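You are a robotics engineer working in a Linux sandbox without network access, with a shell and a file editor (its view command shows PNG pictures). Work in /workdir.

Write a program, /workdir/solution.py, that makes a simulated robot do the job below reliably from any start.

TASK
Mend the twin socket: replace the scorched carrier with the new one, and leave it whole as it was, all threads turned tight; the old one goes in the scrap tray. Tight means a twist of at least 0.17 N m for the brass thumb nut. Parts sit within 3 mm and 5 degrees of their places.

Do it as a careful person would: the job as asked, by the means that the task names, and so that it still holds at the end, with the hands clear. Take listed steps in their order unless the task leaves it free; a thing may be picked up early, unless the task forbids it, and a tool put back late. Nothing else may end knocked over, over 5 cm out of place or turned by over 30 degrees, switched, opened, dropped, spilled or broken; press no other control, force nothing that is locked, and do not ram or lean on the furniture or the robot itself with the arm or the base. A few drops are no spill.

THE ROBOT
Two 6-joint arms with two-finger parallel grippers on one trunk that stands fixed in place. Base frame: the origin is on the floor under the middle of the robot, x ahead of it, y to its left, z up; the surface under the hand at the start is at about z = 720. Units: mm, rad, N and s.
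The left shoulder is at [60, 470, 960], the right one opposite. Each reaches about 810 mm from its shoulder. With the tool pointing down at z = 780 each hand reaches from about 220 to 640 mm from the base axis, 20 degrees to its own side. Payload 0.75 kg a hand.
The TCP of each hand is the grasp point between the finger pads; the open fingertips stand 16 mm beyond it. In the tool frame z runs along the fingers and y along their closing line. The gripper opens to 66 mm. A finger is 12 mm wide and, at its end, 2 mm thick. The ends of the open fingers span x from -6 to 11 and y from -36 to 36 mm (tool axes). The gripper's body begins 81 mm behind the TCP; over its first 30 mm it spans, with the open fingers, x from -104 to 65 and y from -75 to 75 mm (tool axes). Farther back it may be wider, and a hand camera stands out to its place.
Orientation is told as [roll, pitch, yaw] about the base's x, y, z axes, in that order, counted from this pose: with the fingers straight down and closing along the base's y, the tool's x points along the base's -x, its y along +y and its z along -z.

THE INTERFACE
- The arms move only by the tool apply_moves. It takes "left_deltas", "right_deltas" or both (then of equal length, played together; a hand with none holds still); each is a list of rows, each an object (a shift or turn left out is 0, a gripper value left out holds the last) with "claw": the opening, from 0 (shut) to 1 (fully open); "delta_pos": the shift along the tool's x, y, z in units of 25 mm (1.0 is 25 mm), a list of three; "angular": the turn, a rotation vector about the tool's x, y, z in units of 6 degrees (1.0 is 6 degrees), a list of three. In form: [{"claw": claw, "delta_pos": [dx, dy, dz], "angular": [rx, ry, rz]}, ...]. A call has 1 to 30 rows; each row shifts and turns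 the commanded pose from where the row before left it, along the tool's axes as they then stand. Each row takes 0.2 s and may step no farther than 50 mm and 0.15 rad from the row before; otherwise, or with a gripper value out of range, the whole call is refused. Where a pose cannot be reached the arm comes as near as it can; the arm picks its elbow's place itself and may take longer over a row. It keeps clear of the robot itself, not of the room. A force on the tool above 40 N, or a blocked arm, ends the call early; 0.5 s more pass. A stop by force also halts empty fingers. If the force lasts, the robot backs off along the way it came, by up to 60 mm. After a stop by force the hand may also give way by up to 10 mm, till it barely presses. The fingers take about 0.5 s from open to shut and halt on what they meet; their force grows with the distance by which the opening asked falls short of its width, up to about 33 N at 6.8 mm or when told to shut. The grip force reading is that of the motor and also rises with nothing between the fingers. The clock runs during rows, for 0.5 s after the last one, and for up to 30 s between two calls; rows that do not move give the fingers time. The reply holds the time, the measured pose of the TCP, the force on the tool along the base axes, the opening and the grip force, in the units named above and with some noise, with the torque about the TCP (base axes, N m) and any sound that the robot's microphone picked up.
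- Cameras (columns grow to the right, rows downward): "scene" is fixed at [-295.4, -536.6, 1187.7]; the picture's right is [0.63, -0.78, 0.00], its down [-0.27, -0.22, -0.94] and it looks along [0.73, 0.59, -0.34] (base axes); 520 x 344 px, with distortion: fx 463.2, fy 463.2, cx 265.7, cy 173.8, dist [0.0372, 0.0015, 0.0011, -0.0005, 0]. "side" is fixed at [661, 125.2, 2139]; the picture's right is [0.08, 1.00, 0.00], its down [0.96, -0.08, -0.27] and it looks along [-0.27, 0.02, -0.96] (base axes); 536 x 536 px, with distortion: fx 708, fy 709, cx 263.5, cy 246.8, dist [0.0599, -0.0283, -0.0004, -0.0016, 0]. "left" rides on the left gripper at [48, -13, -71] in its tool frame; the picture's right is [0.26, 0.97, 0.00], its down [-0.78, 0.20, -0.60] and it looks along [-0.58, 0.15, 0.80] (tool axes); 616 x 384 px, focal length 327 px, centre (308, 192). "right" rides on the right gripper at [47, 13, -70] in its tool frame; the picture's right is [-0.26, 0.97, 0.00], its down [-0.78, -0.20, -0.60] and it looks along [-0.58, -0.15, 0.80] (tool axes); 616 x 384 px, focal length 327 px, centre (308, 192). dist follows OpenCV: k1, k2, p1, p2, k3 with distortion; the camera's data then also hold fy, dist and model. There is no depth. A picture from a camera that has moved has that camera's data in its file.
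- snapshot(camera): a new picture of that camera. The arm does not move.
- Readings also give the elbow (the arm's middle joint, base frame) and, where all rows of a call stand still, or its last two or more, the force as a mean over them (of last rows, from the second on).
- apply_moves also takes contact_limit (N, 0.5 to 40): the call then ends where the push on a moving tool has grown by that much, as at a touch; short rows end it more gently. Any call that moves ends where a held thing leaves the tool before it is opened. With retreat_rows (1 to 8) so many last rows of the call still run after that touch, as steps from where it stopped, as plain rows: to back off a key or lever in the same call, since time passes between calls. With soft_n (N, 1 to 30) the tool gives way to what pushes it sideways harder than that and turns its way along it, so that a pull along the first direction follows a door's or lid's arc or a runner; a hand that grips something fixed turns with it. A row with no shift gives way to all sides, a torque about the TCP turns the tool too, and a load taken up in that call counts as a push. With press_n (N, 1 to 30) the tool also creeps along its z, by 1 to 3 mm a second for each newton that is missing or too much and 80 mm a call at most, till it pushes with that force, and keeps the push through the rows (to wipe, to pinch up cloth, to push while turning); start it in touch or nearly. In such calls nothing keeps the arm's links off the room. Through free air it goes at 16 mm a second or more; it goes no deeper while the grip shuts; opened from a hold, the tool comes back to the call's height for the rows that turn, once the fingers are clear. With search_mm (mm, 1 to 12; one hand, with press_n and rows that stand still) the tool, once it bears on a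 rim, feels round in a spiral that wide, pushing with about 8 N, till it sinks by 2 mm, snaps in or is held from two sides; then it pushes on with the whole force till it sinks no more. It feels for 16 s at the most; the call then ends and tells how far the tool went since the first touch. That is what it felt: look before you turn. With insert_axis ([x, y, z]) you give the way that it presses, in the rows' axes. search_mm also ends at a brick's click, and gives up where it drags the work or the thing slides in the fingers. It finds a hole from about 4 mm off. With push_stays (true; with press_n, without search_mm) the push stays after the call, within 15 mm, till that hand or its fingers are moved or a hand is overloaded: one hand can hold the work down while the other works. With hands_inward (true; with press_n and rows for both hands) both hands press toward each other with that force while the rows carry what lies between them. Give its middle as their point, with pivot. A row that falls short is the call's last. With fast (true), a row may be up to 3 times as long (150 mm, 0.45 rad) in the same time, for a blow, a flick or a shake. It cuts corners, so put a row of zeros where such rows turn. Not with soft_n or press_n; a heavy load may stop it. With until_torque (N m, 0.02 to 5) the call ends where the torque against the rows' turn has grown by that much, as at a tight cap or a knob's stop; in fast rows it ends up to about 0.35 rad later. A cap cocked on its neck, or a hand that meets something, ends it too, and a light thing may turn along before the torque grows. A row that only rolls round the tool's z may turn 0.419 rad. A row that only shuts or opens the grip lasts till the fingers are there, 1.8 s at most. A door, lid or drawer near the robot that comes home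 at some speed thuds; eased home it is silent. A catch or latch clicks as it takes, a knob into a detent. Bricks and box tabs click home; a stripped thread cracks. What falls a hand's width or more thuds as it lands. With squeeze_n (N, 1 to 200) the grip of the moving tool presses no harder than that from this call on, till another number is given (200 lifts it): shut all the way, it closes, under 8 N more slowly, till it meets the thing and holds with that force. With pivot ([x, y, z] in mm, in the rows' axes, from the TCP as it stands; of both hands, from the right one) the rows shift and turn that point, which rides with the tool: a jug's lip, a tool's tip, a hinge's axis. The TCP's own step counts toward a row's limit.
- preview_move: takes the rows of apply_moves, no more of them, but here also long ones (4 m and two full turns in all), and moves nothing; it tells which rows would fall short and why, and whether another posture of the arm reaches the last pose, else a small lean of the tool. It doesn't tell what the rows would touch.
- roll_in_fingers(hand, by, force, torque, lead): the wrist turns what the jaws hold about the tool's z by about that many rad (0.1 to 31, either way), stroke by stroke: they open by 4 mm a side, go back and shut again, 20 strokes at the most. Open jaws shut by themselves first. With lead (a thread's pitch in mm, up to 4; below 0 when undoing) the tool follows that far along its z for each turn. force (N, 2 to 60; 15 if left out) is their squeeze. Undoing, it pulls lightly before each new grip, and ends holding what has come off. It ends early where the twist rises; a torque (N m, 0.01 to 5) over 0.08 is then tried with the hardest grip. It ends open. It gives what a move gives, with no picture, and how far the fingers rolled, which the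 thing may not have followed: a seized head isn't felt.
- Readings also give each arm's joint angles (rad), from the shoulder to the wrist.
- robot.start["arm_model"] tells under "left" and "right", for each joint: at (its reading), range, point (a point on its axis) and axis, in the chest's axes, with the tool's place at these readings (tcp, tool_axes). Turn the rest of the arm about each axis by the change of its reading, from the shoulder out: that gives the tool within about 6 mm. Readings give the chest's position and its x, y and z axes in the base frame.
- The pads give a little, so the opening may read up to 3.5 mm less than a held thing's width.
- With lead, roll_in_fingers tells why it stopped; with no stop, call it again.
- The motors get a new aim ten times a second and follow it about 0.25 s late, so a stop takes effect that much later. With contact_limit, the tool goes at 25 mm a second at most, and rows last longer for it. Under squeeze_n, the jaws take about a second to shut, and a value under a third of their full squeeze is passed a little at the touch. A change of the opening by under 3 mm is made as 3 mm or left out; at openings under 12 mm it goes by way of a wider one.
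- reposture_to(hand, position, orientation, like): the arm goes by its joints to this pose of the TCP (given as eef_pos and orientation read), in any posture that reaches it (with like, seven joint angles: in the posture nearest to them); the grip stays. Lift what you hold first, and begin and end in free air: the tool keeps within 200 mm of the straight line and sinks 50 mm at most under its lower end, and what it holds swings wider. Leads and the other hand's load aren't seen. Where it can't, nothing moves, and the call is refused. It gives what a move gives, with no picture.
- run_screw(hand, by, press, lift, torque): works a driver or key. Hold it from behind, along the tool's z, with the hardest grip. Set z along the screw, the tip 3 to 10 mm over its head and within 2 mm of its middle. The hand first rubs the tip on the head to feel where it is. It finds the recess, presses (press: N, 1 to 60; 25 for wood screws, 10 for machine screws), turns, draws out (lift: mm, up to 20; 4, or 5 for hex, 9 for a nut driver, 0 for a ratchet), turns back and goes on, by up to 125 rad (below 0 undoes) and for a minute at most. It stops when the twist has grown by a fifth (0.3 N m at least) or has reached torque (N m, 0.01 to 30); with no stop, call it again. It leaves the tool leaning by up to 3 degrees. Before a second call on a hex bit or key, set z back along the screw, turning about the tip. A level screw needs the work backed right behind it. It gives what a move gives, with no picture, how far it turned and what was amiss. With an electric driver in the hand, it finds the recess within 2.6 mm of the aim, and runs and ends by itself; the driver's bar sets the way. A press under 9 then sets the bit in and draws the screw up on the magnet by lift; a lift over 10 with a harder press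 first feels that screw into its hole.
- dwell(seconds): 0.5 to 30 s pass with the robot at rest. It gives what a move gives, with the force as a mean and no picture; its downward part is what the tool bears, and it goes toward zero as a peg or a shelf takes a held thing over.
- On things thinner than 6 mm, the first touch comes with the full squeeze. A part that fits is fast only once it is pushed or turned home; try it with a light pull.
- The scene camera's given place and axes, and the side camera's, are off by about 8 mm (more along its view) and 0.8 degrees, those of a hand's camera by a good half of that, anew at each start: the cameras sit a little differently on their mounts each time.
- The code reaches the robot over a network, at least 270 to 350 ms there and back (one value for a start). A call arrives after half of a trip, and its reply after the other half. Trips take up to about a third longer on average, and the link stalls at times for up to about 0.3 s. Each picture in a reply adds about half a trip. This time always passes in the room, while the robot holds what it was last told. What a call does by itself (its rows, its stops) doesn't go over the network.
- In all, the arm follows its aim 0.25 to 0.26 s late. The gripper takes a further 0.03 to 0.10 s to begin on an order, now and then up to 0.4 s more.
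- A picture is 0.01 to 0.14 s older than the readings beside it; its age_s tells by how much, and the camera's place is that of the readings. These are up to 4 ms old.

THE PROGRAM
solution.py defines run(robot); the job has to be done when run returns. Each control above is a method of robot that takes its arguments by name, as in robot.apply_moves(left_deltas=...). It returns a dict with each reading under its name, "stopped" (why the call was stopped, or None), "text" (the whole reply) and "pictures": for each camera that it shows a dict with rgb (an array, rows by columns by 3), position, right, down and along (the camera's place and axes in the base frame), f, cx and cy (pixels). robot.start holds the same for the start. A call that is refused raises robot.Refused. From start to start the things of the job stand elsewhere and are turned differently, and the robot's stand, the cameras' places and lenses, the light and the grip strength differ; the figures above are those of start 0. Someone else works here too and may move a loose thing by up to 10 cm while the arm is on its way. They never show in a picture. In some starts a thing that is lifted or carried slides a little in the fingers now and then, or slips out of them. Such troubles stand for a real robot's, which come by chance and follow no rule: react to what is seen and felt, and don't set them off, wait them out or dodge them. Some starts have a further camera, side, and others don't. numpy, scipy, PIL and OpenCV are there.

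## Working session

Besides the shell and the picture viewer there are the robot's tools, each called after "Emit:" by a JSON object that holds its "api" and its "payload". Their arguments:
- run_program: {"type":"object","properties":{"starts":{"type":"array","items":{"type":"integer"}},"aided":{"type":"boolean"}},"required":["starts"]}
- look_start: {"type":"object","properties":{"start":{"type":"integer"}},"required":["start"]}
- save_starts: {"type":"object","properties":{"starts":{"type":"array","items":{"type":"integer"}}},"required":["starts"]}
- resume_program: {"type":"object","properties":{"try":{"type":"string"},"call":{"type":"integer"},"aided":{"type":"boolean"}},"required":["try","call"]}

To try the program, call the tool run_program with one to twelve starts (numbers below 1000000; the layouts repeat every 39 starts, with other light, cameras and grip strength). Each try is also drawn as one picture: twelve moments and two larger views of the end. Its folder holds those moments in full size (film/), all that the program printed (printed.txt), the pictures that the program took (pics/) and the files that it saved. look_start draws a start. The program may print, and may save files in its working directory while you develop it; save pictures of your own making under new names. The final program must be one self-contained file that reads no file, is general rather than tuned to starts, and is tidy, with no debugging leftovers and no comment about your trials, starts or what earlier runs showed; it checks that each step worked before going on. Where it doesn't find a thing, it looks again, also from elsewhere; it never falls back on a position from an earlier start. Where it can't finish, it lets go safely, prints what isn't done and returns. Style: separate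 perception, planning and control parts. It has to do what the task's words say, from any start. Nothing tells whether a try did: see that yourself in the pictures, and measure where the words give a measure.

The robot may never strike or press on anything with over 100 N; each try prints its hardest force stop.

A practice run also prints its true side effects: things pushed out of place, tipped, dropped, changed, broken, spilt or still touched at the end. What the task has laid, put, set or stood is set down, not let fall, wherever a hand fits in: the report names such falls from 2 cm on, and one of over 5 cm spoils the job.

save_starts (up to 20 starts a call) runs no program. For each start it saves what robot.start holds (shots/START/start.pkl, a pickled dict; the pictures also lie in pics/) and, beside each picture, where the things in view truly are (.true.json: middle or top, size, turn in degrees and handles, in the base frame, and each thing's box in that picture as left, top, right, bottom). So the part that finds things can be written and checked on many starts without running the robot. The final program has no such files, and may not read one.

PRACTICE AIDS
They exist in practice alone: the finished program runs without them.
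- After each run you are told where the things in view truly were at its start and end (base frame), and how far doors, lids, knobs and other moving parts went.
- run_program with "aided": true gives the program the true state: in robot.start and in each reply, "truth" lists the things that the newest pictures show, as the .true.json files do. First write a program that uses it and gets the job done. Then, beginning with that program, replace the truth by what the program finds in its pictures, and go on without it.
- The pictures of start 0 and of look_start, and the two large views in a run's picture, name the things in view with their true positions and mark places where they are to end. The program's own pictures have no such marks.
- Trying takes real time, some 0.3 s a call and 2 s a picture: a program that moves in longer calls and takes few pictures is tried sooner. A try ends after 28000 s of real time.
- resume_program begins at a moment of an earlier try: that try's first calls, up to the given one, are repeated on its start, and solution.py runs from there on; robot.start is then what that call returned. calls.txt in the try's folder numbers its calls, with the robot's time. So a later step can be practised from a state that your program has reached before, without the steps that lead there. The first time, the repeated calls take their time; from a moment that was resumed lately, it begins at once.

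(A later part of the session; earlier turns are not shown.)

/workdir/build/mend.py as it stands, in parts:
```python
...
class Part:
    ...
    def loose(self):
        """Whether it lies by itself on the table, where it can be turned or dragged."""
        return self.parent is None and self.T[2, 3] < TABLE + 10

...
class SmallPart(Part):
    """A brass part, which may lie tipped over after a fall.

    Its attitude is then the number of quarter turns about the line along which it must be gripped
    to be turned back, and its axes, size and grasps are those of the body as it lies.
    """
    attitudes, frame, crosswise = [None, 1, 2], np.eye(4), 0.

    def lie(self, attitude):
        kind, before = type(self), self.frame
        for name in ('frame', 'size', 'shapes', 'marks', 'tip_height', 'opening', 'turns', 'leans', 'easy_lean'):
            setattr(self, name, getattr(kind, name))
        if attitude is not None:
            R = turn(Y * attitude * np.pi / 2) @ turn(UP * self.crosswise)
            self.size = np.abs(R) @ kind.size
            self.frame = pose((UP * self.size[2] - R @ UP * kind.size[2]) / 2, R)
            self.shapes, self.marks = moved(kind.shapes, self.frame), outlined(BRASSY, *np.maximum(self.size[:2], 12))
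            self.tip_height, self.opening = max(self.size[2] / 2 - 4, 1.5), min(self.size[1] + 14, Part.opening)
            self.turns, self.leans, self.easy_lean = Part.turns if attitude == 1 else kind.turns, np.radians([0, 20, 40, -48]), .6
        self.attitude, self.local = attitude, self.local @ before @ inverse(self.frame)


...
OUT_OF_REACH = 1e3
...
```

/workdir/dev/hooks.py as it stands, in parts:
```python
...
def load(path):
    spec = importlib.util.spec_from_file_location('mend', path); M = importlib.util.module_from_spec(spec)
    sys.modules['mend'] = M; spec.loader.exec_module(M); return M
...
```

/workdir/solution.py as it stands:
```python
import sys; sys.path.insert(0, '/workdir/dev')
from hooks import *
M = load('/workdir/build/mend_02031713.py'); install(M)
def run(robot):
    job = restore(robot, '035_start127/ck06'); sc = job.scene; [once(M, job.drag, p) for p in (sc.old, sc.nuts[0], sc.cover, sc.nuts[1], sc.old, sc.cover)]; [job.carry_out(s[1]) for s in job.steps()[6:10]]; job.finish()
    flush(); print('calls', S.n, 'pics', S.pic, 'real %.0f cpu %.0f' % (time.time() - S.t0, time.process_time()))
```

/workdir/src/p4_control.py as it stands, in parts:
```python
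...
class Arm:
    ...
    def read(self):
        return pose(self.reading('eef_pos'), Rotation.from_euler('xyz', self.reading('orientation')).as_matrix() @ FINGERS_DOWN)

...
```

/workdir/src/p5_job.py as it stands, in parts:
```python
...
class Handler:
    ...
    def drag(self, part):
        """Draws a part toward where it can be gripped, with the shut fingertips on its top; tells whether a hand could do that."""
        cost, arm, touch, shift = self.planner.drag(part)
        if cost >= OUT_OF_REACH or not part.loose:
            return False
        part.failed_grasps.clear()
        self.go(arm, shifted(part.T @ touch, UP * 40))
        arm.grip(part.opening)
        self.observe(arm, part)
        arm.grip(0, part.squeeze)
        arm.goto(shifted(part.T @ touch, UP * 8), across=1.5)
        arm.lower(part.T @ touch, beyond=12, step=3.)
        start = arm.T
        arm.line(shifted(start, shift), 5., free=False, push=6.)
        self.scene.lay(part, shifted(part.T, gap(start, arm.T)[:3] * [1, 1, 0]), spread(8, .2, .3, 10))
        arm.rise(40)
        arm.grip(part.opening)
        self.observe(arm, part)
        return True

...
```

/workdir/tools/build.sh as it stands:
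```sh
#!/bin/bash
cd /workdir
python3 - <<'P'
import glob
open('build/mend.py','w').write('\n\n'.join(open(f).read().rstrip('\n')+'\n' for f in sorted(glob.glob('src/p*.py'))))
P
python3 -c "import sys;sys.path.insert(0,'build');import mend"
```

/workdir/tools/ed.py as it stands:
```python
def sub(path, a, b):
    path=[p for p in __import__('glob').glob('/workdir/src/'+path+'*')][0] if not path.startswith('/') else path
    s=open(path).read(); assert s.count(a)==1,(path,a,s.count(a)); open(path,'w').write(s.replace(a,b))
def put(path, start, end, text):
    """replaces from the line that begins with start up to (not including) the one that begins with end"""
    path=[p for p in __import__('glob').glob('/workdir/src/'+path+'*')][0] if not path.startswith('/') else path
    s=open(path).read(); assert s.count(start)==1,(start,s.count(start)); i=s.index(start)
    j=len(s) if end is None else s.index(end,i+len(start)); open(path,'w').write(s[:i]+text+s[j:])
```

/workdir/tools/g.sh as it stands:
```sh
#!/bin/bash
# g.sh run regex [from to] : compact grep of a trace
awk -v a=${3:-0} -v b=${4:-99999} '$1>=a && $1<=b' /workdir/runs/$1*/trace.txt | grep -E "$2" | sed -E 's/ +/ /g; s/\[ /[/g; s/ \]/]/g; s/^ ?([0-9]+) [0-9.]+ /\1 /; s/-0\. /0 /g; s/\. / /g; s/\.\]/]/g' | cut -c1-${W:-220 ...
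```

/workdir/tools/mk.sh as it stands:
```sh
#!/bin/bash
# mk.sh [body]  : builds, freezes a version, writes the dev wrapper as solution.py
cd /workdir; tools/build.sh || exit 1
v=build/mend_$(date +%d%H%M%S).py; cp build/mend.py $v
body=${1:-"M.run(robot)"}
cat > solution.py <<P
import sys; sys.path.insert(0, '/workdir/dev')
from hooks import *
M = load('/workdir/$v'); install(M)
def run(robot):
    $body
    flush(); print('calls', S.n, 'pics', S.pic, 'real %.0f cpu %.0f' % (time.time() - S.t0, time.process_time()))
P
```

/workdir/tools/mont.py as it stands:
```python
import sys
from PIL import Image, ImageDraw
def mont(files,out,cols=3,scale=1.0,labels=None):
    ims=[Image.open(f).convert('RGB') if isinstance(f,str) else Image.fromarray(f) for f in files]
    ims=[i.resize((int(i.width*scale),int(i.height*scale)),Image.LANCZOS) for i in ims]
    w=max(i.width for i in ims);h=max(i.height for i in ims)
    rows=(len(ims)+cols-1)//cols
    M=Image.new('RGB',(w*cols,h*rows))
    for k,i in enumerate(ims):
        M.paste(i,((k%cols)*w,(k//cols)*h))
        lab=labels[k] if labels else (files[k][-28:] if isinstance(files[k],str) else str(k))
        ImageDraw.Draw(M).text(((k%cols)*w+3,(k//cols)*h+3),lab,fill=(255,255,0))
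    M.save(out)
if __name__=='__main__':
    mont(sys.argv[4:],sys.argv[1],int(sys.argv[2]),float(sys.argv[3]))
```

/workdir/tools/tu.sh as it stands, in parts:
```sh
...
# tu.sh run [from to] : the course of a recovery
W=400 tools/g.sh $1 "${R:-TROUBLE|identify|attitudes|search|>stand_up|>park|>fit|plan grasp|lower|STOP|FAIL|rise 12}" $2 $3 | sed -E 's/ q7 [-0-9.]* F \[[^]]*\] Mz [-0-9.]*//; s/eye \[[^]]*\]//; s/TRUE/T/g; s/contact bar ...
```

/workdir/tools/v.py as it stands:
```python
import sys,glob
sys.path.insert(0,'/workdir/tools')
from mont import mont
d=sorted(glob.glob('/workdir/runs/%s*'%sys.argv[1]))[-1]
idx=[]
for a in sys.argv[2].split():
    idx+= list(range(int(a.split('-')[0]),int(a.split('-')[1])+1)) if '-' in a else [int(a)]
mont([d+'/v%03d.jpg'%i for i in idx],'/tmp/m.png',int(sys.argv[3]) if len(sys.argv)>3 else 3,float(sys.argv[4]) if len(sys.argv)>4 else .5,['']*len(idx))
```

```bash
cd /workdir; W=330 tools/g.sh 039_start127 "track|lower|>drag" 0 372| sed -E 's/eye \[[^]]*\]//; s/q7 [-0-9.]* //; s/Mz.*//; s/ok [^ ]* d \[[^]]*\]//' | cut -c1-120; python3 - <<'P'
import pickle,numpy as np
np.set_printoptions(precision=1,suppress=True)
with open('runs/039_start127/log.pkl','rb') as f:
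    while True:
        try: n,c,k,r=pickle.load(f)
        except EOFError: break
        if n<372 and len(k.get('left_deltas',[]))>=12 and r['left_eef_pos'][2]<780: print(n,np.array(r['left_eef_pos']),np.array(r['left_ft_force']))
P
```

```text
262 >drag scorched carrier
266 track scorched carrier   TRUE [390, 55, 728] y-177 t0 err [-4.2 3.2 0.5] -0.8
276 lower 1 left [1.1 -1.8 11.9 -6.7 -5.9 0.3] l at [380.5 52.3 766.1] F [5.7 -6.7 8.9] 
280 track scorched carrier   TRUE [382, 76, 728] y165 t0 err [-4.3 3.5 0.6] 0.1
280 >drag thumb nut
285 track thumb nut   TRUE [350, 169, 726] y148 t0 err [-1.6 -0.5 0] 22.0
294 lower 5 left [1.4 -2.3 -1.9 -7.8 -4.1 -3] l at [357.2 164.8 747.4] F [-0.2 -1.4 15.4] 
299 track thumb nut   TRUE [350, 175, 726] y153 t0 err [-0.5 0.9 0] 17.0
299 >drag cover
304 track cover   TRUE [279, 201, 740] y-86 t0 err [-2.2 1.6 0] -0.7
312 lower 5 left [1.9 -1.6 -2.3 -8.8 -5.4 -1.2] l at [282.9 194.7 774.9] F [1.5 -1.1 22.1] 
316 track cover   TRUE [283, 234, 740] y-86 t0 err [-1.7 2.1 0] -0.7
316 >drag thumb nut
321 track thumb nut   TRUE [351, 249, 726] y159 t0 err [-1.4 1.7 0] 22.5
328 lower 4 left [-0.7 0.1 -2.7 -0.1 4.3 0.1] l at [356.5 251 746.6] F [-6.9 4 14.1] 
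332 track thumb nut   TRUE [351, 248, 726] y169 t0 err [-0.2 1.4 0] 11.0
332 >drag scorched carrier
338 track scorched carrier   TRUE [382, 76, 728] y165 t0 err [-3.5 2.3 0.6] 0.2
348 lower 1 left [1 -0.8 10.1 -2.5 -4.7 0.1] l at [372 75.4 764.3] F [5.4 -7.3 13.1] 
352 track scorched carrier   TRUE [403, 43, 728] y166 t0 err [-3.8 1.7 0.6] 0.5
352 >drag cover
356 track cover   TRUE [283, 234, 740] y-86 t0 err [-1.3 1.6 0] -0.6
363 lower 4 left [0.4 -0.4 -2.3 -0.7 -1 0.8] l at [286.4 229 774.9] F [-3.3 5.2 16.3] 
367 track cover   TRUE [287, 194, 740] y-86 t0 err [-1.1 1.3 0] -0.5
372 track new carrier   TRUE [306, 362, 734] y-167 t0 err [2 1.7 -5.5] -0.0
277 [363.8  77.7 759.8] [  9.5 -13.8  -5.9]
```

```bash
cd /workdir; cat > /tmp/e.py <<'E'
exec(open('tools/ed.py').read())
sub('p2', '''    attitudes, frame, crosswise = [None, 1, 2], np.eye(4), 0.
''', '''    attitudes, frame, crosswise = [None, 1, 2], np.eye(4), 0.
    loose = False
''')
sub('p2', '''        """Whether it lies by itself on the table, where it can be turned or dragged."""
''', '''        """Whether it lies by itself on the table and is broad enough to be turned or dragged there."""
''')
sub('p5', '''        cost, arm, touch, shift = self.planner.drag(part)
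        if cost >= OUT_OF_REACH or not part.loose:
            return False
''', '''        if not part.loose:
            return False
        cost, arm, touch, shift = self.planner.drag(part)
        if cost >= OUT_OF_REACH:
            return False
''')
E
python3 /tmp/e.py; tools/mk.sh
```

```text
(no output)
```

Emit:
{"api": "run_program", "payload": {"starts": [191,193,156,162,176,180,181,182,189,192,173,169], "aided": true}}

```text
start 191: the program ran to its end; ended at 1379 s after 762 calls; force stops 0; side effects: none; picture: runs/040_start191/film.png
truly, at the start (base frame, mm): socket block middle [570.0, 274.0, 757.0], turned -101.0 degrees; new carrier middle [392.0, 524.0, 734.0], turned 62.0 degrees; socket cover middle [570.0, 274.0, 760.0], turned -101.0 degrees; brass thumb nut middle [581.0, 333.0, 786.0], turned -101.0 degrees; brass thumb nut middle [559.0, 215.0, 786.0], turned -101.0 degrees; scrap tray top [476.0, -120.0, 724.0], turned -110.0 degrees; spares board middle [422.0, 480.0, 723.0], turned -67.0 degrees; clothes peg middle [460.0, 130.0, 725.0], turned -85.0 degrees; tape drawer middle [453.0, 431.0, 606.0], slid to 0.0 (shut 0.0, open 260.0); scrap tray middle [476.0, -120.0, 734.0], turned -110.0 degrees; leaflet middle [774.0, 486.0, 853.0], turned -89.0 degrees
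truly, at the end (base frame, mm): socket block middle [570.0, 265.0, 757.0], turned -103.0 degrees; new carrier middle [570.0, 266.0, 748.0], turned 77.0 degrees; socket cover middle [570.0, 266.0, 760.0], turned -103.0 degrees; contact bar middle [561.0, 268.0, 758.0], turned -103.0 degrees; contact bar middle [579.0, 263.0, 758.0], turned -103.0 degrees; brass thumb nut middle [584.0, 324.0, 786.0], turned -109.0 degrees; brass thumb nut middle [556.0, 207.0, 786.0], turned -47.0 degrees; scorched carrier middle [483.0, -116.0, 732.0], turned -139.0 degrees; scrap tray top [476.0, -120.0, 724.0], turned -110.0 degrees; spares board middle [422.0, 480.0, 723.0], turned -67.0 degrees; tape drawer middle [453.0, 431.0, 606.0], slid to 0.0 (shut 0.0, open 260.0); clothes peg middle [460.0, 130.0, 725.0], turned -85.0 degrees
truly, parts that move: tape drawer slides from 0 (shut) to 260 (open) mm: 0 at the start, 0 to 0 on the way, 0 at the end; tool drawer slides from 0 (shut) to 260 (open) mm: 0 at the start, 0 to 0 on the way, 0 at the end
Trying again: the cover was not where it had been.
calls 762 pics 88 real 1414 cpu 54

start 193: the program ran to its end; ended at 1620 s after 900 calls; force stops 0; side effects: none; picture: runs/040_start193/film.png
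truly, at the start (base frame, mm): socket block middle [525.0, 159.0, 757.0], turned -96.0 degrees; new carrier middle [404.0, 404.0, 734.0], turned -19.0 degrees; socket cover middle [525.0, 159.0, 760.0], turned -96.0 degrees; brass thumb nut middle [531.0, 219.0, 786.0], turned -96.0 degrees; brass thumb nut middle [518.0, 100.0, 786.0], turned -96.0 degrees; scrap tray top [432.0, -112.0, 724.0], turned -110.0 degrees; scrap tray middle [432.0, -112.0, 734.0], turned -110.0 degrees; clothes peg middle [410.0, 80.0, 725.0], turned -85.0 degrees; spares board middle [415.0, 346.0, 723.0], turned -96.0 degrees; tool drawer middle [403.0, -156.0, 606.0], slid to 0.0 (shut 0.0, open 260.0); cream plug of the power strip middle [685.0, 15.0, 743.0], turned -139.0 degrees; tape drawer middle [403.0, 381.0, 606.0], slid to 0.0 (shut 0.0, open 260.0)
truly, at the end (base frame, mm): socket block middle [522.0, 146.0, 757.0], turned -96.0 degrees; new carrier middle [522.0, 147.0, 748.0], turned 84.0 degrees; socket cover middle [522.0, 147.0, 760.0], turned -96.0 degrees; contact bar middle [512.0, 148.0, 758.0], turned -96.0 degrees; contact bar middle [531.0, 146.0, 758.0], turned -95.0 degrees; brass thumb nut middle [528.0, 206.0, 786.0], turned 97.0 degrees; brass thumb nut middle [516.0, 87.0, 786.0], turned -6.0 degrees; scorched carrier middle [437.0, -113.0, 732.0], turned 161.0 degrees; scrap tray top [432.0, -112.0, 724.0], turned -110.0 degrees; spares board middle [415.0, 346.0, 723.0], turned -96.0 degrees; tape drawer middle [403.0, 381.0, 606.0], slid to 0.0 (shut 0.0, open 260.0); scrap tray middle [432.0, -112.0, 734.0], turned -110.0 degrees
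truly, parts that move: tool drawer slides from 0 (shut) to 260 (open) mm: 0 at the start, 0 to 0 on the way, 0 at the end; tape drawer slides from 0 (shut) to 260 (open) mm: 0 at the start, 0 to 0 on the way, 0 at the end
Trying again: the scorched carrier was not where it had been.
calls 900 pics 95 real 1664 cpu 62

start 156: the program ran to its end; ended at 1444 s after 762 calls; force stops 0; side effects: none; picture: runs/040_start156/film.png
truly, at the start (base frame, mm): socket block middle [429.0, 2.0, 757.0], turned -96.0 degrees; new carrier middle [295.0, 258.0, 733.0], turned -101.0 degrees; socket cover middle [429.0, 2.0, 760.0], turned -96.0 degrees; contact bar middle [419.0, 3.0, 758.0], turned -96.0 degrees; contact bar middle [438.0, 1.0, 758.0], turned -96.0 degrees; brass thumb nut middle [435.0, 62.0, 786.0], turned -96.0 degrees; brass thumb nut middle [422.0, -57.0, 786.0], turned -96.0 degrees; scrap tray top [331.0, -231.0, 724.0], turned -93.0 degrees; scrap tray middle [331.0, -231.0, 734.0], turned -93.0 degrees; clothes peg middle [310.0, -20.0, 725.0], turned -85.0 degrees; cream plug of the power strip middle [585.0, -85.0, 743.0], turned -139.0 degrees; spares board middle [358.0, 323.0, 723.0], turned -104.0 degrees
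truly, at the end (base frame, mm): socket block middle [445.0, 3.0, 757.0], turned -97.0 degrees; new carrier middle [445.0, 3.0, 748.0], turned 83.0 degrees; socket cover middle [446.0, 3.0, 760.0], turned -97.0 degrees; contact bar middle [454.0, 1.0, 758.0], turned -97.0 degrees; brass thumb nut middle [453.0, 63.0, 786.0], turned 91.0 degrees; brass thumb nut middle [438.0, -57.0, 786.0], turned -130.0 degrees; scorched carrier middle [342.0, -234.0, 732.0], turned 57.0 degrees; scrap tray top [331.0, -231.0, 724.0], turned -93.0 degrees; spares board middle [358.0, 323.0, 723.0], turned -104.0 degrees; scrap tray middle [331.0, -231.0, 734.0], turned -93.0 degrees; leaflet middle [633.0, 353.0, 853.0], turned -96.0 degrees; tape drawer middle [303.0, 281.0, 606.0], slid to 0.0 (shut 0.0, open 260.0)
truly, parts that move: tape drawer slides from 0 (shut) to 260 (open) mm: 0 at the start, 0 to 0 on the way, 0 at the end
calls 762 pics 87 real 1508 cpu 53

start 162: the program ran to its end; ended at 1454 s after 775 calls; force stops 0; side effects: none; picture: runs/040_start162/film.png
truly, at the start (base frame, mm): socket block middle [433.0, 10.0, 757.0], turned -86.0 degrees; new carrier middle [262.0, 376.0, 732.0], turned -87.0 degrees; socket cover middle [433.0, 10.0, 760.0], turned -86.0 degrees; contact bar middle [423.0, 10.0, 758.0], turned -86.0 degrees; contact bar middle [442.0, 11.0, 758.0], turned -86.0 degrees; brass thumb nut middle [429.0, 70.0, 786.0], turned -86.0 degrees; brass thumb nut middle [437.0, -50.0, 786.0], turned -86.0 degrees; scrap tray top [262.0, -153.0, 724.0], turned -68.0 degrees; clothes peg middle [310.0, 30.0, 725.0], turned -85.0 degrees; scrap tray middle [262.0, -153.0, 734.0], turned -68.0 degrees; cream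 plug of the power strip middle [585.0, -35.0, 743.0], turned -139.0 degrees; spares board middle [326.0, 345.0, 723.0], turned -89.0 degrees; leaflet middle [563.0, 381.0, 853.0], turned -106.0 degrees; tool drawer middle [303.0, -206.0, 606.0], slid to 0.0 (shut 0.0, open 260.0)
truly, at the end (base frame, mm): socket block middle [446.0, 9.0, 757.0], turned -88.0 degrees; new carrier middle [446.0, 9.0, 748.0], turned 92.0 degrees; socket cover middle [446.0, 10.0, 760.0], turned -88.0 degrees; contact bar middle [436.0, 7.0, 758.0], turned -88.0 degrees; contact bar middle [455.0, 8.0, 758.0], turned -88.0 degrees; brass thumb nut middle [444.0, 69.0, 786.0], turned 134.0 degrees; brass thumb nut middle [448.0, -51.0, 786.0], turned 12.0 degrees; scorched carrier middle [275.0, -147.0, 732.0], turned -158.0 degrees; scrap tray top [262.0, -153.0, 724.0], turned -68.0 degrees; spares board middle [329.0, 346.0, 723.0], turned -90.0 degrees; leaflet middle [575.0, 384.0, 853.0], turned -103.0 degrees; scrap tray middle [262.0, -153.0, 734.0], turned -68.0 degrees
truly, parts that move: tool drawer slides from 0 (shut) to 260 (open) mm: 0 at the start, 0 to 0 on the way, 0 at the end
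calls 775 pics 88 real 1523 cpu 53

start 176: the program ran to its end; ended at 2190 s after 1169 calls; force stops 1, the hardest at 40 N; side effects: none; picture: runs/040_start176/film.png
truly, at the start (base frame, mm): socket block middle [429.0, -10.0, 757.0], turned -81.0 degrees; new carrier middle [278.0, 311.0, 734.0], turned -153.0 degrees; socket cover middle [429.0, -10.0, 760.0], turned -81.0 degrees; contact bar middle [438.0, -9.0, 758.0], turned -81.0 degrees; brass thumb nut middle [420.0, 49.0, 786.0], turned -81.0 degrees; brass thumb nut middle [438.0, -70.0, 786.0], turned -81.0 degrees; scrap tray top [270.0, -120.0, 724.0], turned -94.0 degrees; clothes peg middle [310.0, 30.0, 725.0], turned -85.0 degrees; cream plug of the power strip middle [585.0, -35.0, 743.0], turned -139.0 degrees; spares board middle [230.0, 362.0, 723.0], turned -75.0 degrees; scrap tray middle [270.0, -120.0, 734.0], turned -94.0 degrees; leaflet middle [648.0, 389.0, 853.0], turned -101.0 degrees; tape drawer middle [303.0, 331.0, 606.0], slid to 0.0 (shut 0.0, open 260.0)
truly, at the end (base frame, mm): socket block middle [435.0, -7.0, 757.0], turned -78.0 degrees; new carrier middle [434.0, -8.0, 748.0], turned -79.0 degrees; socket cover middle [434.0, -8.0, 760.0], turned -79.0 degrees; brass thumb nut middle [412.0, 147.0, 726.0], turned 157.0 degrees; brass thumb nut middle [446.0, -66.0, 786.0], turned 102.0 degrees; scorched carrier middle [274.0, -119.0, 732.0], turned -93.0 degrees; scrap tray top [270.0, -120.0, 724.0], turned -94.0 degrees; spares board middle [230.0, 362.0, 723.0], turned -75.0 degrees; scrap tray middle [270.0, -120.0, 734.0], turned -94.0 degrees; tape drawer middle [303.0, 331.0, 606.0], slid to 0.0 (shut 0.0, open 260.0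)
truly, parts that move: tape drawer slides from 0 (shut) to 260 (open) mm: 0 at the start, 0 to 0 on the way, 0 at the end; tool drawer slides from 0 (shut) to 260 (open) mm: 0 at the start, 0 to 0 on the way, 0 at the end
Trying again: the thumb nut was not where it had been.
Trying again: the thumb nut was not where it had been.
Trying again: the thumb nut was not where it had been.
Trying again: the thumb nut was not where it had been.
Trying again: the thumb nut was not where it had been.
Trying again: the thumb nut was not where it had been.
Trying again: the thumb nut was not where it had been.
Trying again: the thumb nut was not where it had been.
Trying again: the thumb nut was not where it had been.
Trying again: stopped in row 9 (left hand): the force on the tool passed its limit at 40 N (the readings are from after the stop); the commanded pose is now the measured one.
Cannot screw a thumb nut on: it did not work after several tries. Not done: screw a thumb nut on; slide the socket back
calls 1169 pics 249 real 2050 cpu 137

start 180: the program ran to its end; ended at 1415 s after 783 calls; force stops 0; side effects: none; picture: runs/040_start180/film.png
truly, at the start (base frame, mm): socket block middle [480.0, 143.0, 757.0], turned -77.0 degrees; new carrier middle [358.0, 398.0, 732.0], turned 98.0 degrees; socket cover middle [480.0, 143.0, 760.0], turned -77.0 degrees; contact bar middle [489.0, 145.0, 758.0], turned -77.0 degrees; brass thumb nut middle [466.0, 201.0, 786.0], turned -77.0 degrees; brass thumb nut middle [494.0, 85.0, 786.0], turned -77.0 degrees; scrap tray top [364.0, -114.0, 724.0], turned -56.0 degrees; scrap tray middle [364.0, -114.0, 734.0], turned -56.0 degrees; clothes peg middle [360.0, 130.0, 725.0], turned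 -85.0 degrees; leaflet middle [578.0, 510.0, 853.0], turned -71.0 degrees; spares board middle [335.0, 480.0, 723.0], turned -89.0 degrees; cream plug of the power strip middle [635.0, 65.0, 743.0], turned -139.0 degrees; tape drawer middle [353.0, 431.0, 606.0], slid to 0.0 (shut 0.0, open 260.0)
truly, at the end (base frame, mm): socket block middle [477.0, 149.0, 757.0], turned -79.0 degrees; new carrier middle [477.0, 149.0, 748.0], turned 101.0 degrees; socket cover middle [477.0, 149.0, 760.0], turned -79.0 degrees; contact bar middle [467.0, 146.0, 758.0], turned -79.0 degrees; contact bar middle [486.0, 150.0, 758.0], turned -79.0 degrees; brass thumb nut middle [466.0, 208.0, 786.0], turned 155.0 degrees; brass thumb nut middle [489.0, 90.0, 786.0], turned -73.0 degrees; scorched carrier middle [367.0, -111.0, 732.0], turned 94.0 degrees; scrap tray top [364.0, -114.0, 724.0], turned -56.0 degrees; spares board middle [336.0, 480.0, 723.0], turned -89.0 degrees; leaflet middle [578.0, 510.0, 853.0], turned -71.0 degrees; tape drawer middle [353.0, 431.0, 606.0], slid to 0.0 (shut 0.0, open 260.0); clothes peg middle [360.0, 130.0, 725.0], turned -85.0 degrees; scrap tray middle [364.0, -114.0, 734.0], turned -56.0 degrees
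truly, parts that move: tape drawer slides from 0 (shut) to 260 (open) mm: 0 at the start, 0 to 0 on the way, 0 at the end; tool drawer slides from 0 (shut) to 260 (open) mm: 0 at the start, 0 to 0 on the way, 0 at the end
Trying again: the fingers did not shut on the new carrier.
calls 783 pics 92 real 1449 cpu 56

start 181: the program ran to its end; ended at 955 s after 526 calls; force stops 0; side effects: none; picture: runs/040_start181/film.png
truly, at the start (base frame, mm): socket block middle [431.0, 138.0, 757.0], turned -92.0 degrees; new carrier middle [259.0, 449.0, 734.0], turned 120.0 degrees; socket cover middle [431.0, 138.0, 760.0], turned -92.0 degrees; contact bar middle [440.0, 138.0, 758.0], turned -92.0 degrees; brass thumb nut middle [432.0, 198.0, 786.0], turned -92.0 degrees; brass thumb nut middle [429.0, 78.0, 786.0], turned -92.0 degrees; scrap tray top [320.0, -102.0, 724.0], turned -123.0 degrees; scrap tray middle [320.0, -102.0, 734.0], turned -123.0 degrees; leaflet middle [530.0, 520.0, 853.0], turned -84.0 degrees; clothes peg middle [310.0, 130.0, 725.0], turned -85.0 degrees; spares board middle [223.0, 485.0, 723.0], turned -83.0 degrees; cream plug of the power strip middle [585.0, 65.0, 743.0], turned -139.0 degrees
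truly, at the end (base frame, mm): socket block middle [439.0, 129.0, 757.0], turned -90.0 degrees; new carrier middle [439.0, 129.0, 748.0], turned -90.0 degrees; socket cover middle [321.0, 361.0, 740.0], turned -151.0 degrees; contact bar middle [430.0, 128.0, 758.0], turned -90.0 degrees; contact bar middle [449.0, 128.0, 758.0], turned -90.0 degrees; brass thumb nut middle [355.0, 303.0, 726.0], turned 4.0 degrees; brass thumb nut middle [318.0, 219.0, 726.0], turned 143.0 degrees; scorched carrier middle [323.0, -124.0, 732.0], turned 56.0 degrees; scrap tray top [321.0, -103.0, 724.0], turned -123.0 degrees; spares board middle [223.0, 485.0, 723.0], turned -83.0 degrees; leaflet middle [530.0, 520.0, 853.0], turned -84.0 degrees; clothes peg middle [310.0, 130.0, 725.0], turned -85.0 degrees; scrap tray middle [321.0, -103.0, 734.0], turned -123.0 degrees
truly, parts that move: tool drawer slides from 0 (shut) to 260 (open) mm: 0 at the start, 0 to 0 on the way, 0 at the end
Trying again: the scrap tray was not where it had been.
Trying again: the scrap tray was not where it had been.
Cannot put the scorched carrier in the tray: the scorched carrier was not found. Not done: put the scorched carrier in the tray; put the cover on; screw a thumb nut on; screw a thumb nut on; slide the socket back
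calls 526 pics 94 real 958 cpu 51

start 182: the program ran to its end; ended at 1413 s after 750 calls; force stops 0; side effects: none; picture: runs/040_start182/film.png
truly, at the start (base frame, mm): socket block middle [274.0, 192.0, 757.0], turned -82.0 degrees; new carrier middle [311.0, 462.0, 734.0], turned 111.0 degrees; socket cover middle [274.0, 192.0, 760.0], turned -82.0 degrees; brass thumb nut middle [266.0, 252.0, 786.0], turned -82.0 degrees; brass thumb nut middle [282.0, 133.0, 786.0], turned -82.0 degrees; scrap tray top [339.0, -147.0, 724.0], turned -113.0 degrees; clothes peg middle [310.0, 30.0, 725.0], turned -85.0 degrees; leaflet middle [554.0, 363.0, 853.0], turned -97.0 degrees; scrap tray middle [339.0, -147.0, 734.0], turned -113.0 degrees; spares board middle [346.0, 404.0, 723.0], turned -66.0 degrees; cream plug of the power strip middle [585.0, -35.0, 743.0], turned -139.0 degrees; tape drawer middle [303.0, 331.0, 606.0], slid to 0.0 (shut 0.0, open 260.0)
truly, at the end (base frame, mm): socket block middle [276.0, 186.0, 757.0], turned -82.0 degrees; new carrier middle [277.0, 185.0, 748.0], turned 98.0 degrees; socket cover middle [276.0, 185.0, 760.0], turned -82.0 degrees; contact bar middle [268.0, 183.0, 758.0], turned -82.0 degrees; contact bar middle [287.0, 186.0, 758.0], turned -82.0 degrees; brass thumb nut middle [365.0, -8.0, 726.0], turned 93.0 degrees; brass thumb nut middle [286.0, 111.0, 786.0], turned 139.0 degrees; scorched carrier middle [340.0, -150.0, 732.0], turned 37.0 degrees; scrap tray top [339.0, -147.0, 724.0], turned -113.0 degrees; spares board middle [346.0, 404.0, 723.0], turned -67.0 degrees; leaflet middle [603.0, 367.0, 853.0], turned -85.0 degrees; scrap tray middle [339.0, -147.0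, 734.0], turned -113.0 degrees; tape drawer middle [303.0, 331.0, 606.0], slid to 0.0 (shut 0.0, open 260.0); tool drawer middle [303.0, -206.0, 606.0], slid to 0.0 (shut 0.0, open 260.0)
truly, parts that move: tape drawer slides from 0 (shut) to 260 (open) mm: 0 at the start, 0 to 0 on the way, 0 at the end; tool drawer slides from 0 (shut) to 260 (open) mm: 0 at the start, 0 to 0 on the way, 0 at the end
Trying again: the scrap tray was not where it had been.
Trying again: stopped in row 7 (left hand): the held thing left the tool; the commanded pose is now the measured one.
Trying again: the thumb nut has slipped out.
Trying again: the thumb nut was not where it had been.
Trying again: the thumb nut has moved.
Trying again: the thumb nut is not right in its seat.
Trying again: a thumb nut does not show on its stud.
Trying again: a thumb nut does not show on its stud.
Trying again: a thumb nut does not show on its stud.
Trying again: a thumb nut does not show on its stud.
Trying again: a thumb nut does not show on its stud.
Cannot screw a thumb nut on: it did not work after several tries. Not done: screw a thumb nut on; screw a thumb nut on; slide the socket back
calls 750 pics 121 real 1422 cpu 75

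start 189: the program ran to its end; ended at 1476 s after 832 calls; force stops 0; side effects: none; picture: runs/040_start189/film.png
truly, at the start (base frame, mm): socket block middle [571.0, 165.0, 757.0], turned -92.0 degrees; new carrier middle [355.0, 330.0, 734.0], turned 56.0 degrees; socket cover middle [571.0, 165.0, 760.0], turned -92.0 degrees; brass thumb nut middle [573.0, 225.0, 786.0], turned -92.0 degrees; brass thumb nut middle [569.0, 105.0, 786.0], turned -92.0 degrees; scrap tray top [417.0, -148.0, 724.0], turned -121.0 degrees; spares board middle [361.0, 394.0, 723.0], turned -105.0 degrees; clothes peg middle [410.0, 30.0, 725.0], turned -85.0 degrees; scrap tray middle [417.0, -148.0, 734.0], turned -121.0 degrees; tape drawer middle [403.0, 331.0, 606.0], slid to 0.0 (shut 0.0, open 260.0); cream plug of the power strip middle [685.0, -35.0, 743.0], turned -139.0 degrees; leaflet middle [746.0, 430.0, 853.0], turned -91.0 degrees
truly, at the end (base frame, mm): socket block middle [570.0, 168.0, 757.0], turned -89.0 degrees; new carrier middle [569.0, 168.0, 748.0], turned 91.0 degrees; socket cover middle [570.0, 169.0, 760.0], turned -89.0 degrees; contact bar middle [560.0, 168.0, 758.0], turned -89.0 degrees; contact bar middle [578.0, 168.0, 758.0], turned -89.0 degrees; brass thumb nut middle [568.0, 228.0, 786.0], turned 58.0 degrees; brass thumb nut middle [571.0, 108.0, 786.0], turned -89.0 degrees; scorched carrier middle [421.0, -145.0, 732.0], turned -61.0 degrees; scrap tray top [417.0, -148.0, 724.0], turned -121.0 degrees; spares board middle [361.0, 394.0, 723.0], turned -105.0 degrees; scrap tray middle [417.0, -148.0, 734.0], turned -121.0 degrees; tape drawer middle [403.0, 331.0, 606.0], slid to 0.0 (shut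 0.0, open 260.0)
truly, parts that move: tape drawer slides from 0 (shut) to 260 (open) mm: 0 at the start, 0 to 0 on the way, 0 at the end; tool drawer slides from 0 (shut) to 260 (open) mm: 0 at the start, 0 to 0 on the way, 0 at the end
calls 832 pics 98 real 1474 cpu 57

start 192: the program ran to its end; ended at 1053 s after 556 calls; force stops 0; side effects: none; picture: runs/040_start192/film.png
truly, at the start (base frame, mm): socket block middle [477.0, 68.0, 757.0], turned -116.0 degrees; new carrier middle [385.0, 335.0, 733.0], turned -11.0 degrees; socket cover middle [477.0, 68.0, 760.0], turned -116.0 degrees; brass thumb nut middle [504.0, 122.0, 786.0], turned -116.0 degrees; brass thumb nut middle [451.0, 14.0, 786.0], turned -116.0 degrees; scrap tray top [272.0, -134.0, 724.0], turned -88.0 degrees; scrap tray middle [272.0, -134.0, 734.0], turned -88.0 degrees; clothes peg middle [360.0, 30.0, 725.0], turned -85.0 degrees; cream plug of the power strip middle [635.0, -35.0, 743.0], turned -139.0 degrees; spares board middle [314.0, 322.0, 723.0], turned -114.0 degrees; tool drawer middle [353.0, -206.0, 606.0], slid to 0.0 (shut 0.0, open 260.0); leaflet middle [637.0, 427.0, 853.0], turned -86.0 degrees
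truly, at the end (base frame, mm): socket block middle [456.0, 99.0, 757.0], turned -116.0 degrees; new carrier middle [456.0, 99.0, 748.0], turned 64.0 degrees; socket cover middle [263.0, 166.0, 740.0], turned 94.0 degrees; contact bar middle [449.0, 103.0, 758.0], turned -116.0 degrees; contact bar middle [466.0, 95.0, 758.0], turned -116.0 degrees; brass thumb nut middle [373.0, 215.0, 726.0], turned -151.0 degrees; brass thumb nut middle [338.0, 142.0, 726.0], turned 110.0 degrees; scorched carrier middle [289.0, 22.0, 728.0], turned 175.0 degrees; scrap tray top [272.0, -134.0, 724.0], turned -88.0 degrees; spares board middle [314.0, 322.0, 723.0], turned -114.0 degrees; scrap tray middle [272.0, -134.0, 734.0], turned -88.0 degrees; leaflet middle [637.0, 427.0, 853.0], turned -86.0 degrees; tape drawer middle [353.0, 331.0, 606.0], slid to 0.0 (shut 0.0, open 260.0)
truly, parts that move: tool drawer slides from 0 (shut) to 260 (open) mm: 0 at the start, 0 to 0 on the way, 0 at the end; tape drawer slides from 0 (shut) to 260 (open) mm: 0 at the start, 0 to 0 on the way, 0 at the end
Trying again: the scorched carrier was not where it had been.
Trying again: the scorched carrier was not where it had been.
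Trying again: the scorched carrier was not where it had been.
Trying again: the scorched carrier had to be dragged clear.
Trying again: the scorched carrier was not where it had been.
Trying again: the scorched carrier was not where it had been.
Trying again: the fingers did not shut on the scorched carrier.
Trying again: the scorched carrier had to be dragged clear.
Trying again: the scorched carrier was not where it had been.
Trying again: the scorched carrier was not where it had been.
Cannot put the scorched carrier in the tray: it did not work after several tries. Not done: put the scorched carrier in the tray; put the cover on; screw a thumb nut on; screw a thumb nut on; slide the socket back
calls 556 pics 80 real 1002 cpu 55

start 173: the program ran to its end; ended at 1565 s after 845 calls; force stops 0; side effects: none; picture: runs/040_start173/film.png
truly, at the start (base frame, mm): socket block middle [354.0, 243.0, 757.0], turned -106.0 degrees; new carrier middle [402.0, 458.0, 732.0], turned 38.0 degrees; socket cover middle [354.0, 243.0, 760.0], turned -106.0 degrees; contact bar middle [345.0, 246.0, 758.0], turned -106.0 degrees; contact bar middle [363.0, 241.0, 758.0], turned -106.0 degrees; brass thumb nut middle [371.0, 301.0, 786.0], turned -106.0 degrees; brass thumb nut middle [338.0, 186.0, 786.0], turned -106.0 degrees; scrap tray top [432.0, -79.0, 724.0], turned -98.0 degrees; clothes peg middle [410.0, 80.0, 725.0], turned -85.0 degrees; scrap tray middle [432.0, -79.0, 734.0], turned -98.0 degrees; spares board middle [332.0, 451.0, 723.0], turned -80.0 degrees; tool drawer middle [403.0, -156.0, 606.0], slid to 0.0 (shut 0.0, open 260.0); leaflet middle [654.0, 413.0, 853.0], turned -101.0 degrees; tape drawer middle [403.0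, 381.0, 606.0], slid to 0.0 (shut 0.0, open 260.0); cream plug of the power strip middle [685.0, 15.0, 743.0], turned -139.0 degrees
truly, at the end (base frame, mm): socket block middle [358.0, 236.0, 757.0], turned -108.0 degrees; new carrier middle [357.0, 237.0, 748.0], turned -108.0 degrees; socket cover middle [357.0, 237.0, 760.0], turned -108.0 degrees; contact bar middle [348.0, 240.0, 758.0], turned -108.0 degrees; brass thumb nut middle [376.0, 294.0, 786.0], turned 173.0 degrees; brass thumb nut middle [339.0, 179.0, 786.0], turned 112.0 degrees; scorched carrier middle [435.0, -77.0, 732.0], turned -127.0 degrees; scrap tray top [432.0, -79.0, 724.0], turned -98.0 degrees; spares board middle [332.0, 451.0, 723.0], turned -80.0 degrees; tape drawer middle [403.0, 381.0, 606.0], slid to 0.0 (shut 0.0, open 260.0); leaflet middle [654.0, 413.0, 853.0], turned -101.0 degrees
truly, parts that move: tool drawer slides from 0 (shut) to 260 (open) mm: 0 at the start, 0 to 0 on the way, 0 at the end; tape drawer slides from 0 (shut) to 260 (open) mm: 0 at the start, 0 to 0 on the way, 0 at the end
calls 845 pics 92 real 1600 cpu 56

start 169: the program ran to its end; ended at 1390 s after 764 calls; force stops 0; side effects: none; picture: runs/040_start169/film.png
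truly, at the start (base frame, mm): socket block middle [508.0, 183.0, 757.0], turned -102.0 degrees; new carrier middle [351.0, 457.0, 734.0], turned 84.0 degrees; socket cover middle [508.0, 183.0, 760.0], turned -102.0 degrees; brass thumb nut middle [520.0, 242.0, 786.0], turned -102.0 degrees; brass thumb nut middle [496.0, 124.0, 786.0], turned -102.0 degrees; scrap tray top [339.0, -128.0, 724.0], turned -76.0 degrees; clothes peg middle [410.0, 30.0, 725.0], turned -85.0 degrees; scrap tray middle [339.0, -128.0, 734.0], turned -76.0 degrees; spares board middle [376.0, 409.0, 723.0], turned -110.0 degrees; tape drawer middle [403.0, 331.0, 606.0], slid to 0.0 (shut 0.0, open 260.0); leaflet middle [725.0, 351.0, 853.0], turned -88.0 degrees; cream plug of the power strip middle [685.0, -35.0, 743.0], turned -139.0 degrees; tool drawer middle [403.0, -206.0, 606.0], slid to 0.0 (shut 0.0, open 260.0)
truly, at the end (base frame, mm): socket block middle [516.0, 188.0, 757.0], turned -102.0 degrees; new carrier middle [516.0, 187.0, 748.0], turned 78.0 degrees; socket cover middle [515.0, 188.0, 760.0], turned -102.0 degrees; contact bar middle [507.0, 189.0, 758.0], turned -102.0 degrees; contact bar middle [525.0, 186.0, 758.0], turned -102.0 degrees; brass thumb nut middle [528.0, 246.0, 786.0], turned -151.0 degrees; brass thumb nut middle [503.0, 129.0, 786.0], turned 94.0 degrees; scorched carrier middle [342.0, -127.0, 732.0], turned 43.0 degrees; scrap tray top [339.0, -128.0, 724.0], turned -76.0 degrees; spares board middle [376.0, 409.0, 723.0], turned -110.0 degrees; scrap tray middle [339.0, -128.0, 734.0], turned -76.0 degrees; tape drawer middle [403.0, 331.0, 606.0], slid to 0.0 (shut 0.0, open 260.0)
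truly, parts that move: tape drawer slides from 0 (shut) to 260 (open) mm: 0 at the start, 0 to 0 on the way, 0 at the end; tool drawer slides from 0 (shut) to 260 (open) mm: 0 at the start, 0 to 0 on the way, 0 at the end
calls 764 pics 87 real 1430 cpu 52
```

```bash
cd /workdir; cat > tools/c.sh <<'E'
#!/bin/bash
# c.sh run regex from to : very compact trace
W=400 tools/g.sh $1 "$2" $3 $4 | sed -E 's/eye \[[^]]*\]//; s/ q7 [-0-9.]*//; s/ F \[[^]]*\] Mz [-0-9.]*//; s/TRUE/T/g; s/local \[[^]]*\]//; s/scorched carrier/old/; s/thumb nut/nut/; s/contact bar/bar/; s/ +/ /g' | cut -c1-${W:-140}
E
chmod +x tools/c.sh; n=$(grep -m1 TROUBLE runs/040_start181/trace.txt | awk '{print $1}'); tools/c.sh 040_start181 "look|track|search|TROUBLE|lower|measure" $((n-25)) 999 | grep -v "look.*l at.*1060\|look.*r at.*10[0-9][0-9]" | head -32; echo; n=$(grep -m1 TROUBLE runs/040_start192/trace.txt | awk '{print $1}'); tools/c.sh 040_start192 "look|track|search|TROUBLE|lower|plan" $((n-12)) $((n+25))
```

```text
401 look 54 l at [425.4 135.7 799.8] w 14.2
401 track socket ok 0.79/339 d [0.4 -0.1 0 0 0 -0.2] T [439, 129, 757] y-90 t0 err [-5.3 8.6 0.1] 0.0
401 measure bar ok 0.90/92 d [0.1 0.2 -0.3 1.2 0.1 0.1] T [430, 128, 758] y-90 t0 err [-6 9.4 -0.3] -0.0
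406 look 55 r at [277.1 46 788.2] w 56.0
406 track old ok 0.67/94 d [-0.7 -0.6 0 0 0 0.7] T [283, 36, 728] y-90 t0 err [-5.8 9.2 0.5] 0.7
409 look 56 r at [276.9 43.3 758.1] w 56.0
409 track old ok 0.68/88 d [-0.1 0.1 0 0 0 -0] T [283, 36, 728] y-90 t0 err [-5.9 9 0.5] 0.7
413 lower 3 left [1.6 1.1 0.8 6.6 -5.1 0.8] r at [278.7 44.6 741.3] w 56.0 
418 look 57 r at [276.4 41.1 750.2] w 41.6
421 look 58 r at [328.4 -95.5 819] w 41.6
421 track scrap tray FAIL 0.99/10 d [0 0 0 0 0 0] T [320, -102, 734] y-123 t0 err [8.3 6.2 0.1] -0.0
423 look 59 r at [301.2 -131.6 929.1] w 41.6
423 search scrap tray ok 0.02/19 d [-30.2 -6.4 0 0 0 90.2] T [320, -102, 734] y-123 t0 err [-2.7 -22.6 0.1] -89.8
423 !!! TROUBLE the scrap tray was not where it had been
426 look 60 r at [317.7 -123.9 819.9] w 41.6
426 track scrap tray ok 0.69/24 d [4.1 -6.6 0 0 0 0.5] T [320, -102, 734] y-123 t0 err [-2.6 -14.9 0] -89.3
433 lower 4 left [1.6 0.7 6.1 3.6 -4.8 -1.9] r at [319.6 -115.4 751.5] w 41.6 T [323, -123, 733] y56 t1 err [-3.9 6.8 5.6] 1.5
438 look 61 r at [319.9 -115.7 832.2] w 56.5
438 track scrap tray FAIL 0.56/52 d [0 0 0 0 0 0] T [321, -103, 734] y-123 t0 err [-3.6 -13.9 0] -89.3
440 look 62 r at [290.1 -153 930.8] w 56.5
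440 search scrap tray ok 0.13/52 d [10.8 -16 0.1 0 0 89.9] T [321, -103, 734] y-123 t0 err [-4.1 5.4 0.1] 0.6
440 !!! TROUBLE the scrap tray was not where it had been
443 look 63 r at [319.2 -116.1 793.9] w 56.5
443 track old FAIL 0.34/80 d [0 0 0 0 0 0] T [323, -124, 732] y56 t0 err [-3.9 7.8 0.5] 1.5
446 look 64 r at [291 -151.5 929.7] w 56.5
446 search old FAIL 0.31/94 d [0 0 0 0 0 0] T [323, -124, 732] y56 t0 err [-3.9 7.8 0.5] 1.5
448 look 65 r at [219.4 -156.1 980.4] w 56.5
450 look 66 r at [323.9 -74.4 979.9] w 56.5
453 look 67 r at [316.1 -226.8 980] w 56.5
453 search old FAIL 0.40/94 d [0 0 0 0 0 0] T [323, -124, 732] y56 t0 err [-3.9 7.8 0.5] 1.5
460 search old FAIL 0.39/94 d [0 0 0 0 0 0] T [323, -124, 732] y56 t0 err [-3.9 7.8 0.5] 1.5
465 look 71 l at [159.6 269.7 1059] w 14.2

425 lower 3 left [0.7 -1.2 -0.5 -5.3 -4 0.8] l at [449.6 107.8 776.1] w 7.3 T [449, 103, 758] y-116 t1 err [-0.5 3.4 -0.5] -0.8
429 look 56 l at [450.6 107.6 801.5] w 14.2
429 track socket ok 0.78/367 d [0 -1 0 0 0 0] T [456, 99, 757] y-116 t0 err [1.8 2.5 -0] -0.5
429 plan grasp (0.26,right,[0 0 21.2]) lean 0
429 plan grasp (0.08,left,[0 0 21.2]) lean 0
434 look 57 r at [289.5 11.2 788.7] w 56.1
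434 track old FAIL 0.44/92 d [0 0 0 0 0 0] 
437 look 58 r at [269 -32.2 926.7] w 56.1
437 search old ok 0.28/94 d [-0.9 1.3 0.1 0.3 0.3 1] T [289, 8, 728] y-176 t0 err [-0.1 4.1 0.6] 0.4
437 !!! TROUBLE the old was not where it had been
437 plan grasp (1.13,right,[1.5 0 20.6]) lean 8
437 plan grasp (0.49,left,[1.5 0 20.6]) lean 8
440 look 59 r at [290.5 11.5 789.4] w 56.1
440 track old ok 0.59/94 d [-0.3 -0.6 0 0 0 -0.4] T [289, 8, 728] y-176 t0 err [-0.3 3.5 0.6] -0.0
443 look 60 r at [289.4 11.1 758.1] w 56.1
443 track old FAIL 0.45/94 d [0 0 0 0 0 0] T [289, 8, 728] y-176 t0 err [-0.3 3.5 0.6] -0.0
446 look 61 r at [269.8 -28.2 929.4] w 56.1
446 search old ok 0.33/94 d [-0.5 2.3 0 0 0 0.3] T [289, 8, 728] y-176 t0 err [-0.9 5.8 0.6] 0.3
446 !!! TROUBLE the old was not where it had been
446 plan grasp (1.17,right,[-1.9 0 22.3]) lean 10
446 plan grasp (0.82,right,[-1.9 0 22.3]) lean 10
449 look 62 r at [286.9 13.5 790] w 56.1
449 track old ok 0.56/74 d [1.2 -1.5 0 0 0 0] T [289, 8, 728] y-176 t0 err [0.4 4.4 0.6] 0.3
452 look 63 r at [286.9 12.2 760.8] w 56.1
452 track old FAIL 0.49/94 d [0 0 0 0 0 0] T [289, 8, 728] y-176 t0 err [0.4 4.4 0.6] 0.3
455 look 64 r at [269.9 -27 932.9] w 56.1
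455 search old ok 0.29/94 d [2.1 2.6 0 0 0 0.5] T [289, 8, 728] y-176 t0 err [2.3 7.2 0.6] 0.9
455 !!! TROUBLE the old was not where it had been
455 plan grasp (2.69,right,[1.9 0 22.3]) lean 10
455 plan grasp (1.30,left,[1.9 0 22.3]) lean 10
462 look 65 l at [299.6 15.8 794.8] w 66.0
462 track old ok 0.67/64 d [0.2 -4.9 0 0 0 -0.6] T [289, 8, 728] y-176 t0 err [3 2.3 0.6] 0.3
```

```bash
cd /workdir; python3 tools/v.py 040_start181 "58 59 60 61 63 64" 3 .45; cp /tmp/m.png /tmp/a.png; python3 tools/v.py 040_start192 "57 58 60 63 65 66" 3 .45; python3 -c "
import cv2,numpy as np
cv2.imwrite('/tmp/m.png',np.vstack([cv2.imread('/tmp/a.png'),cv2.imread('/tmp/m.png')]))"
```

```text
(no output)
```

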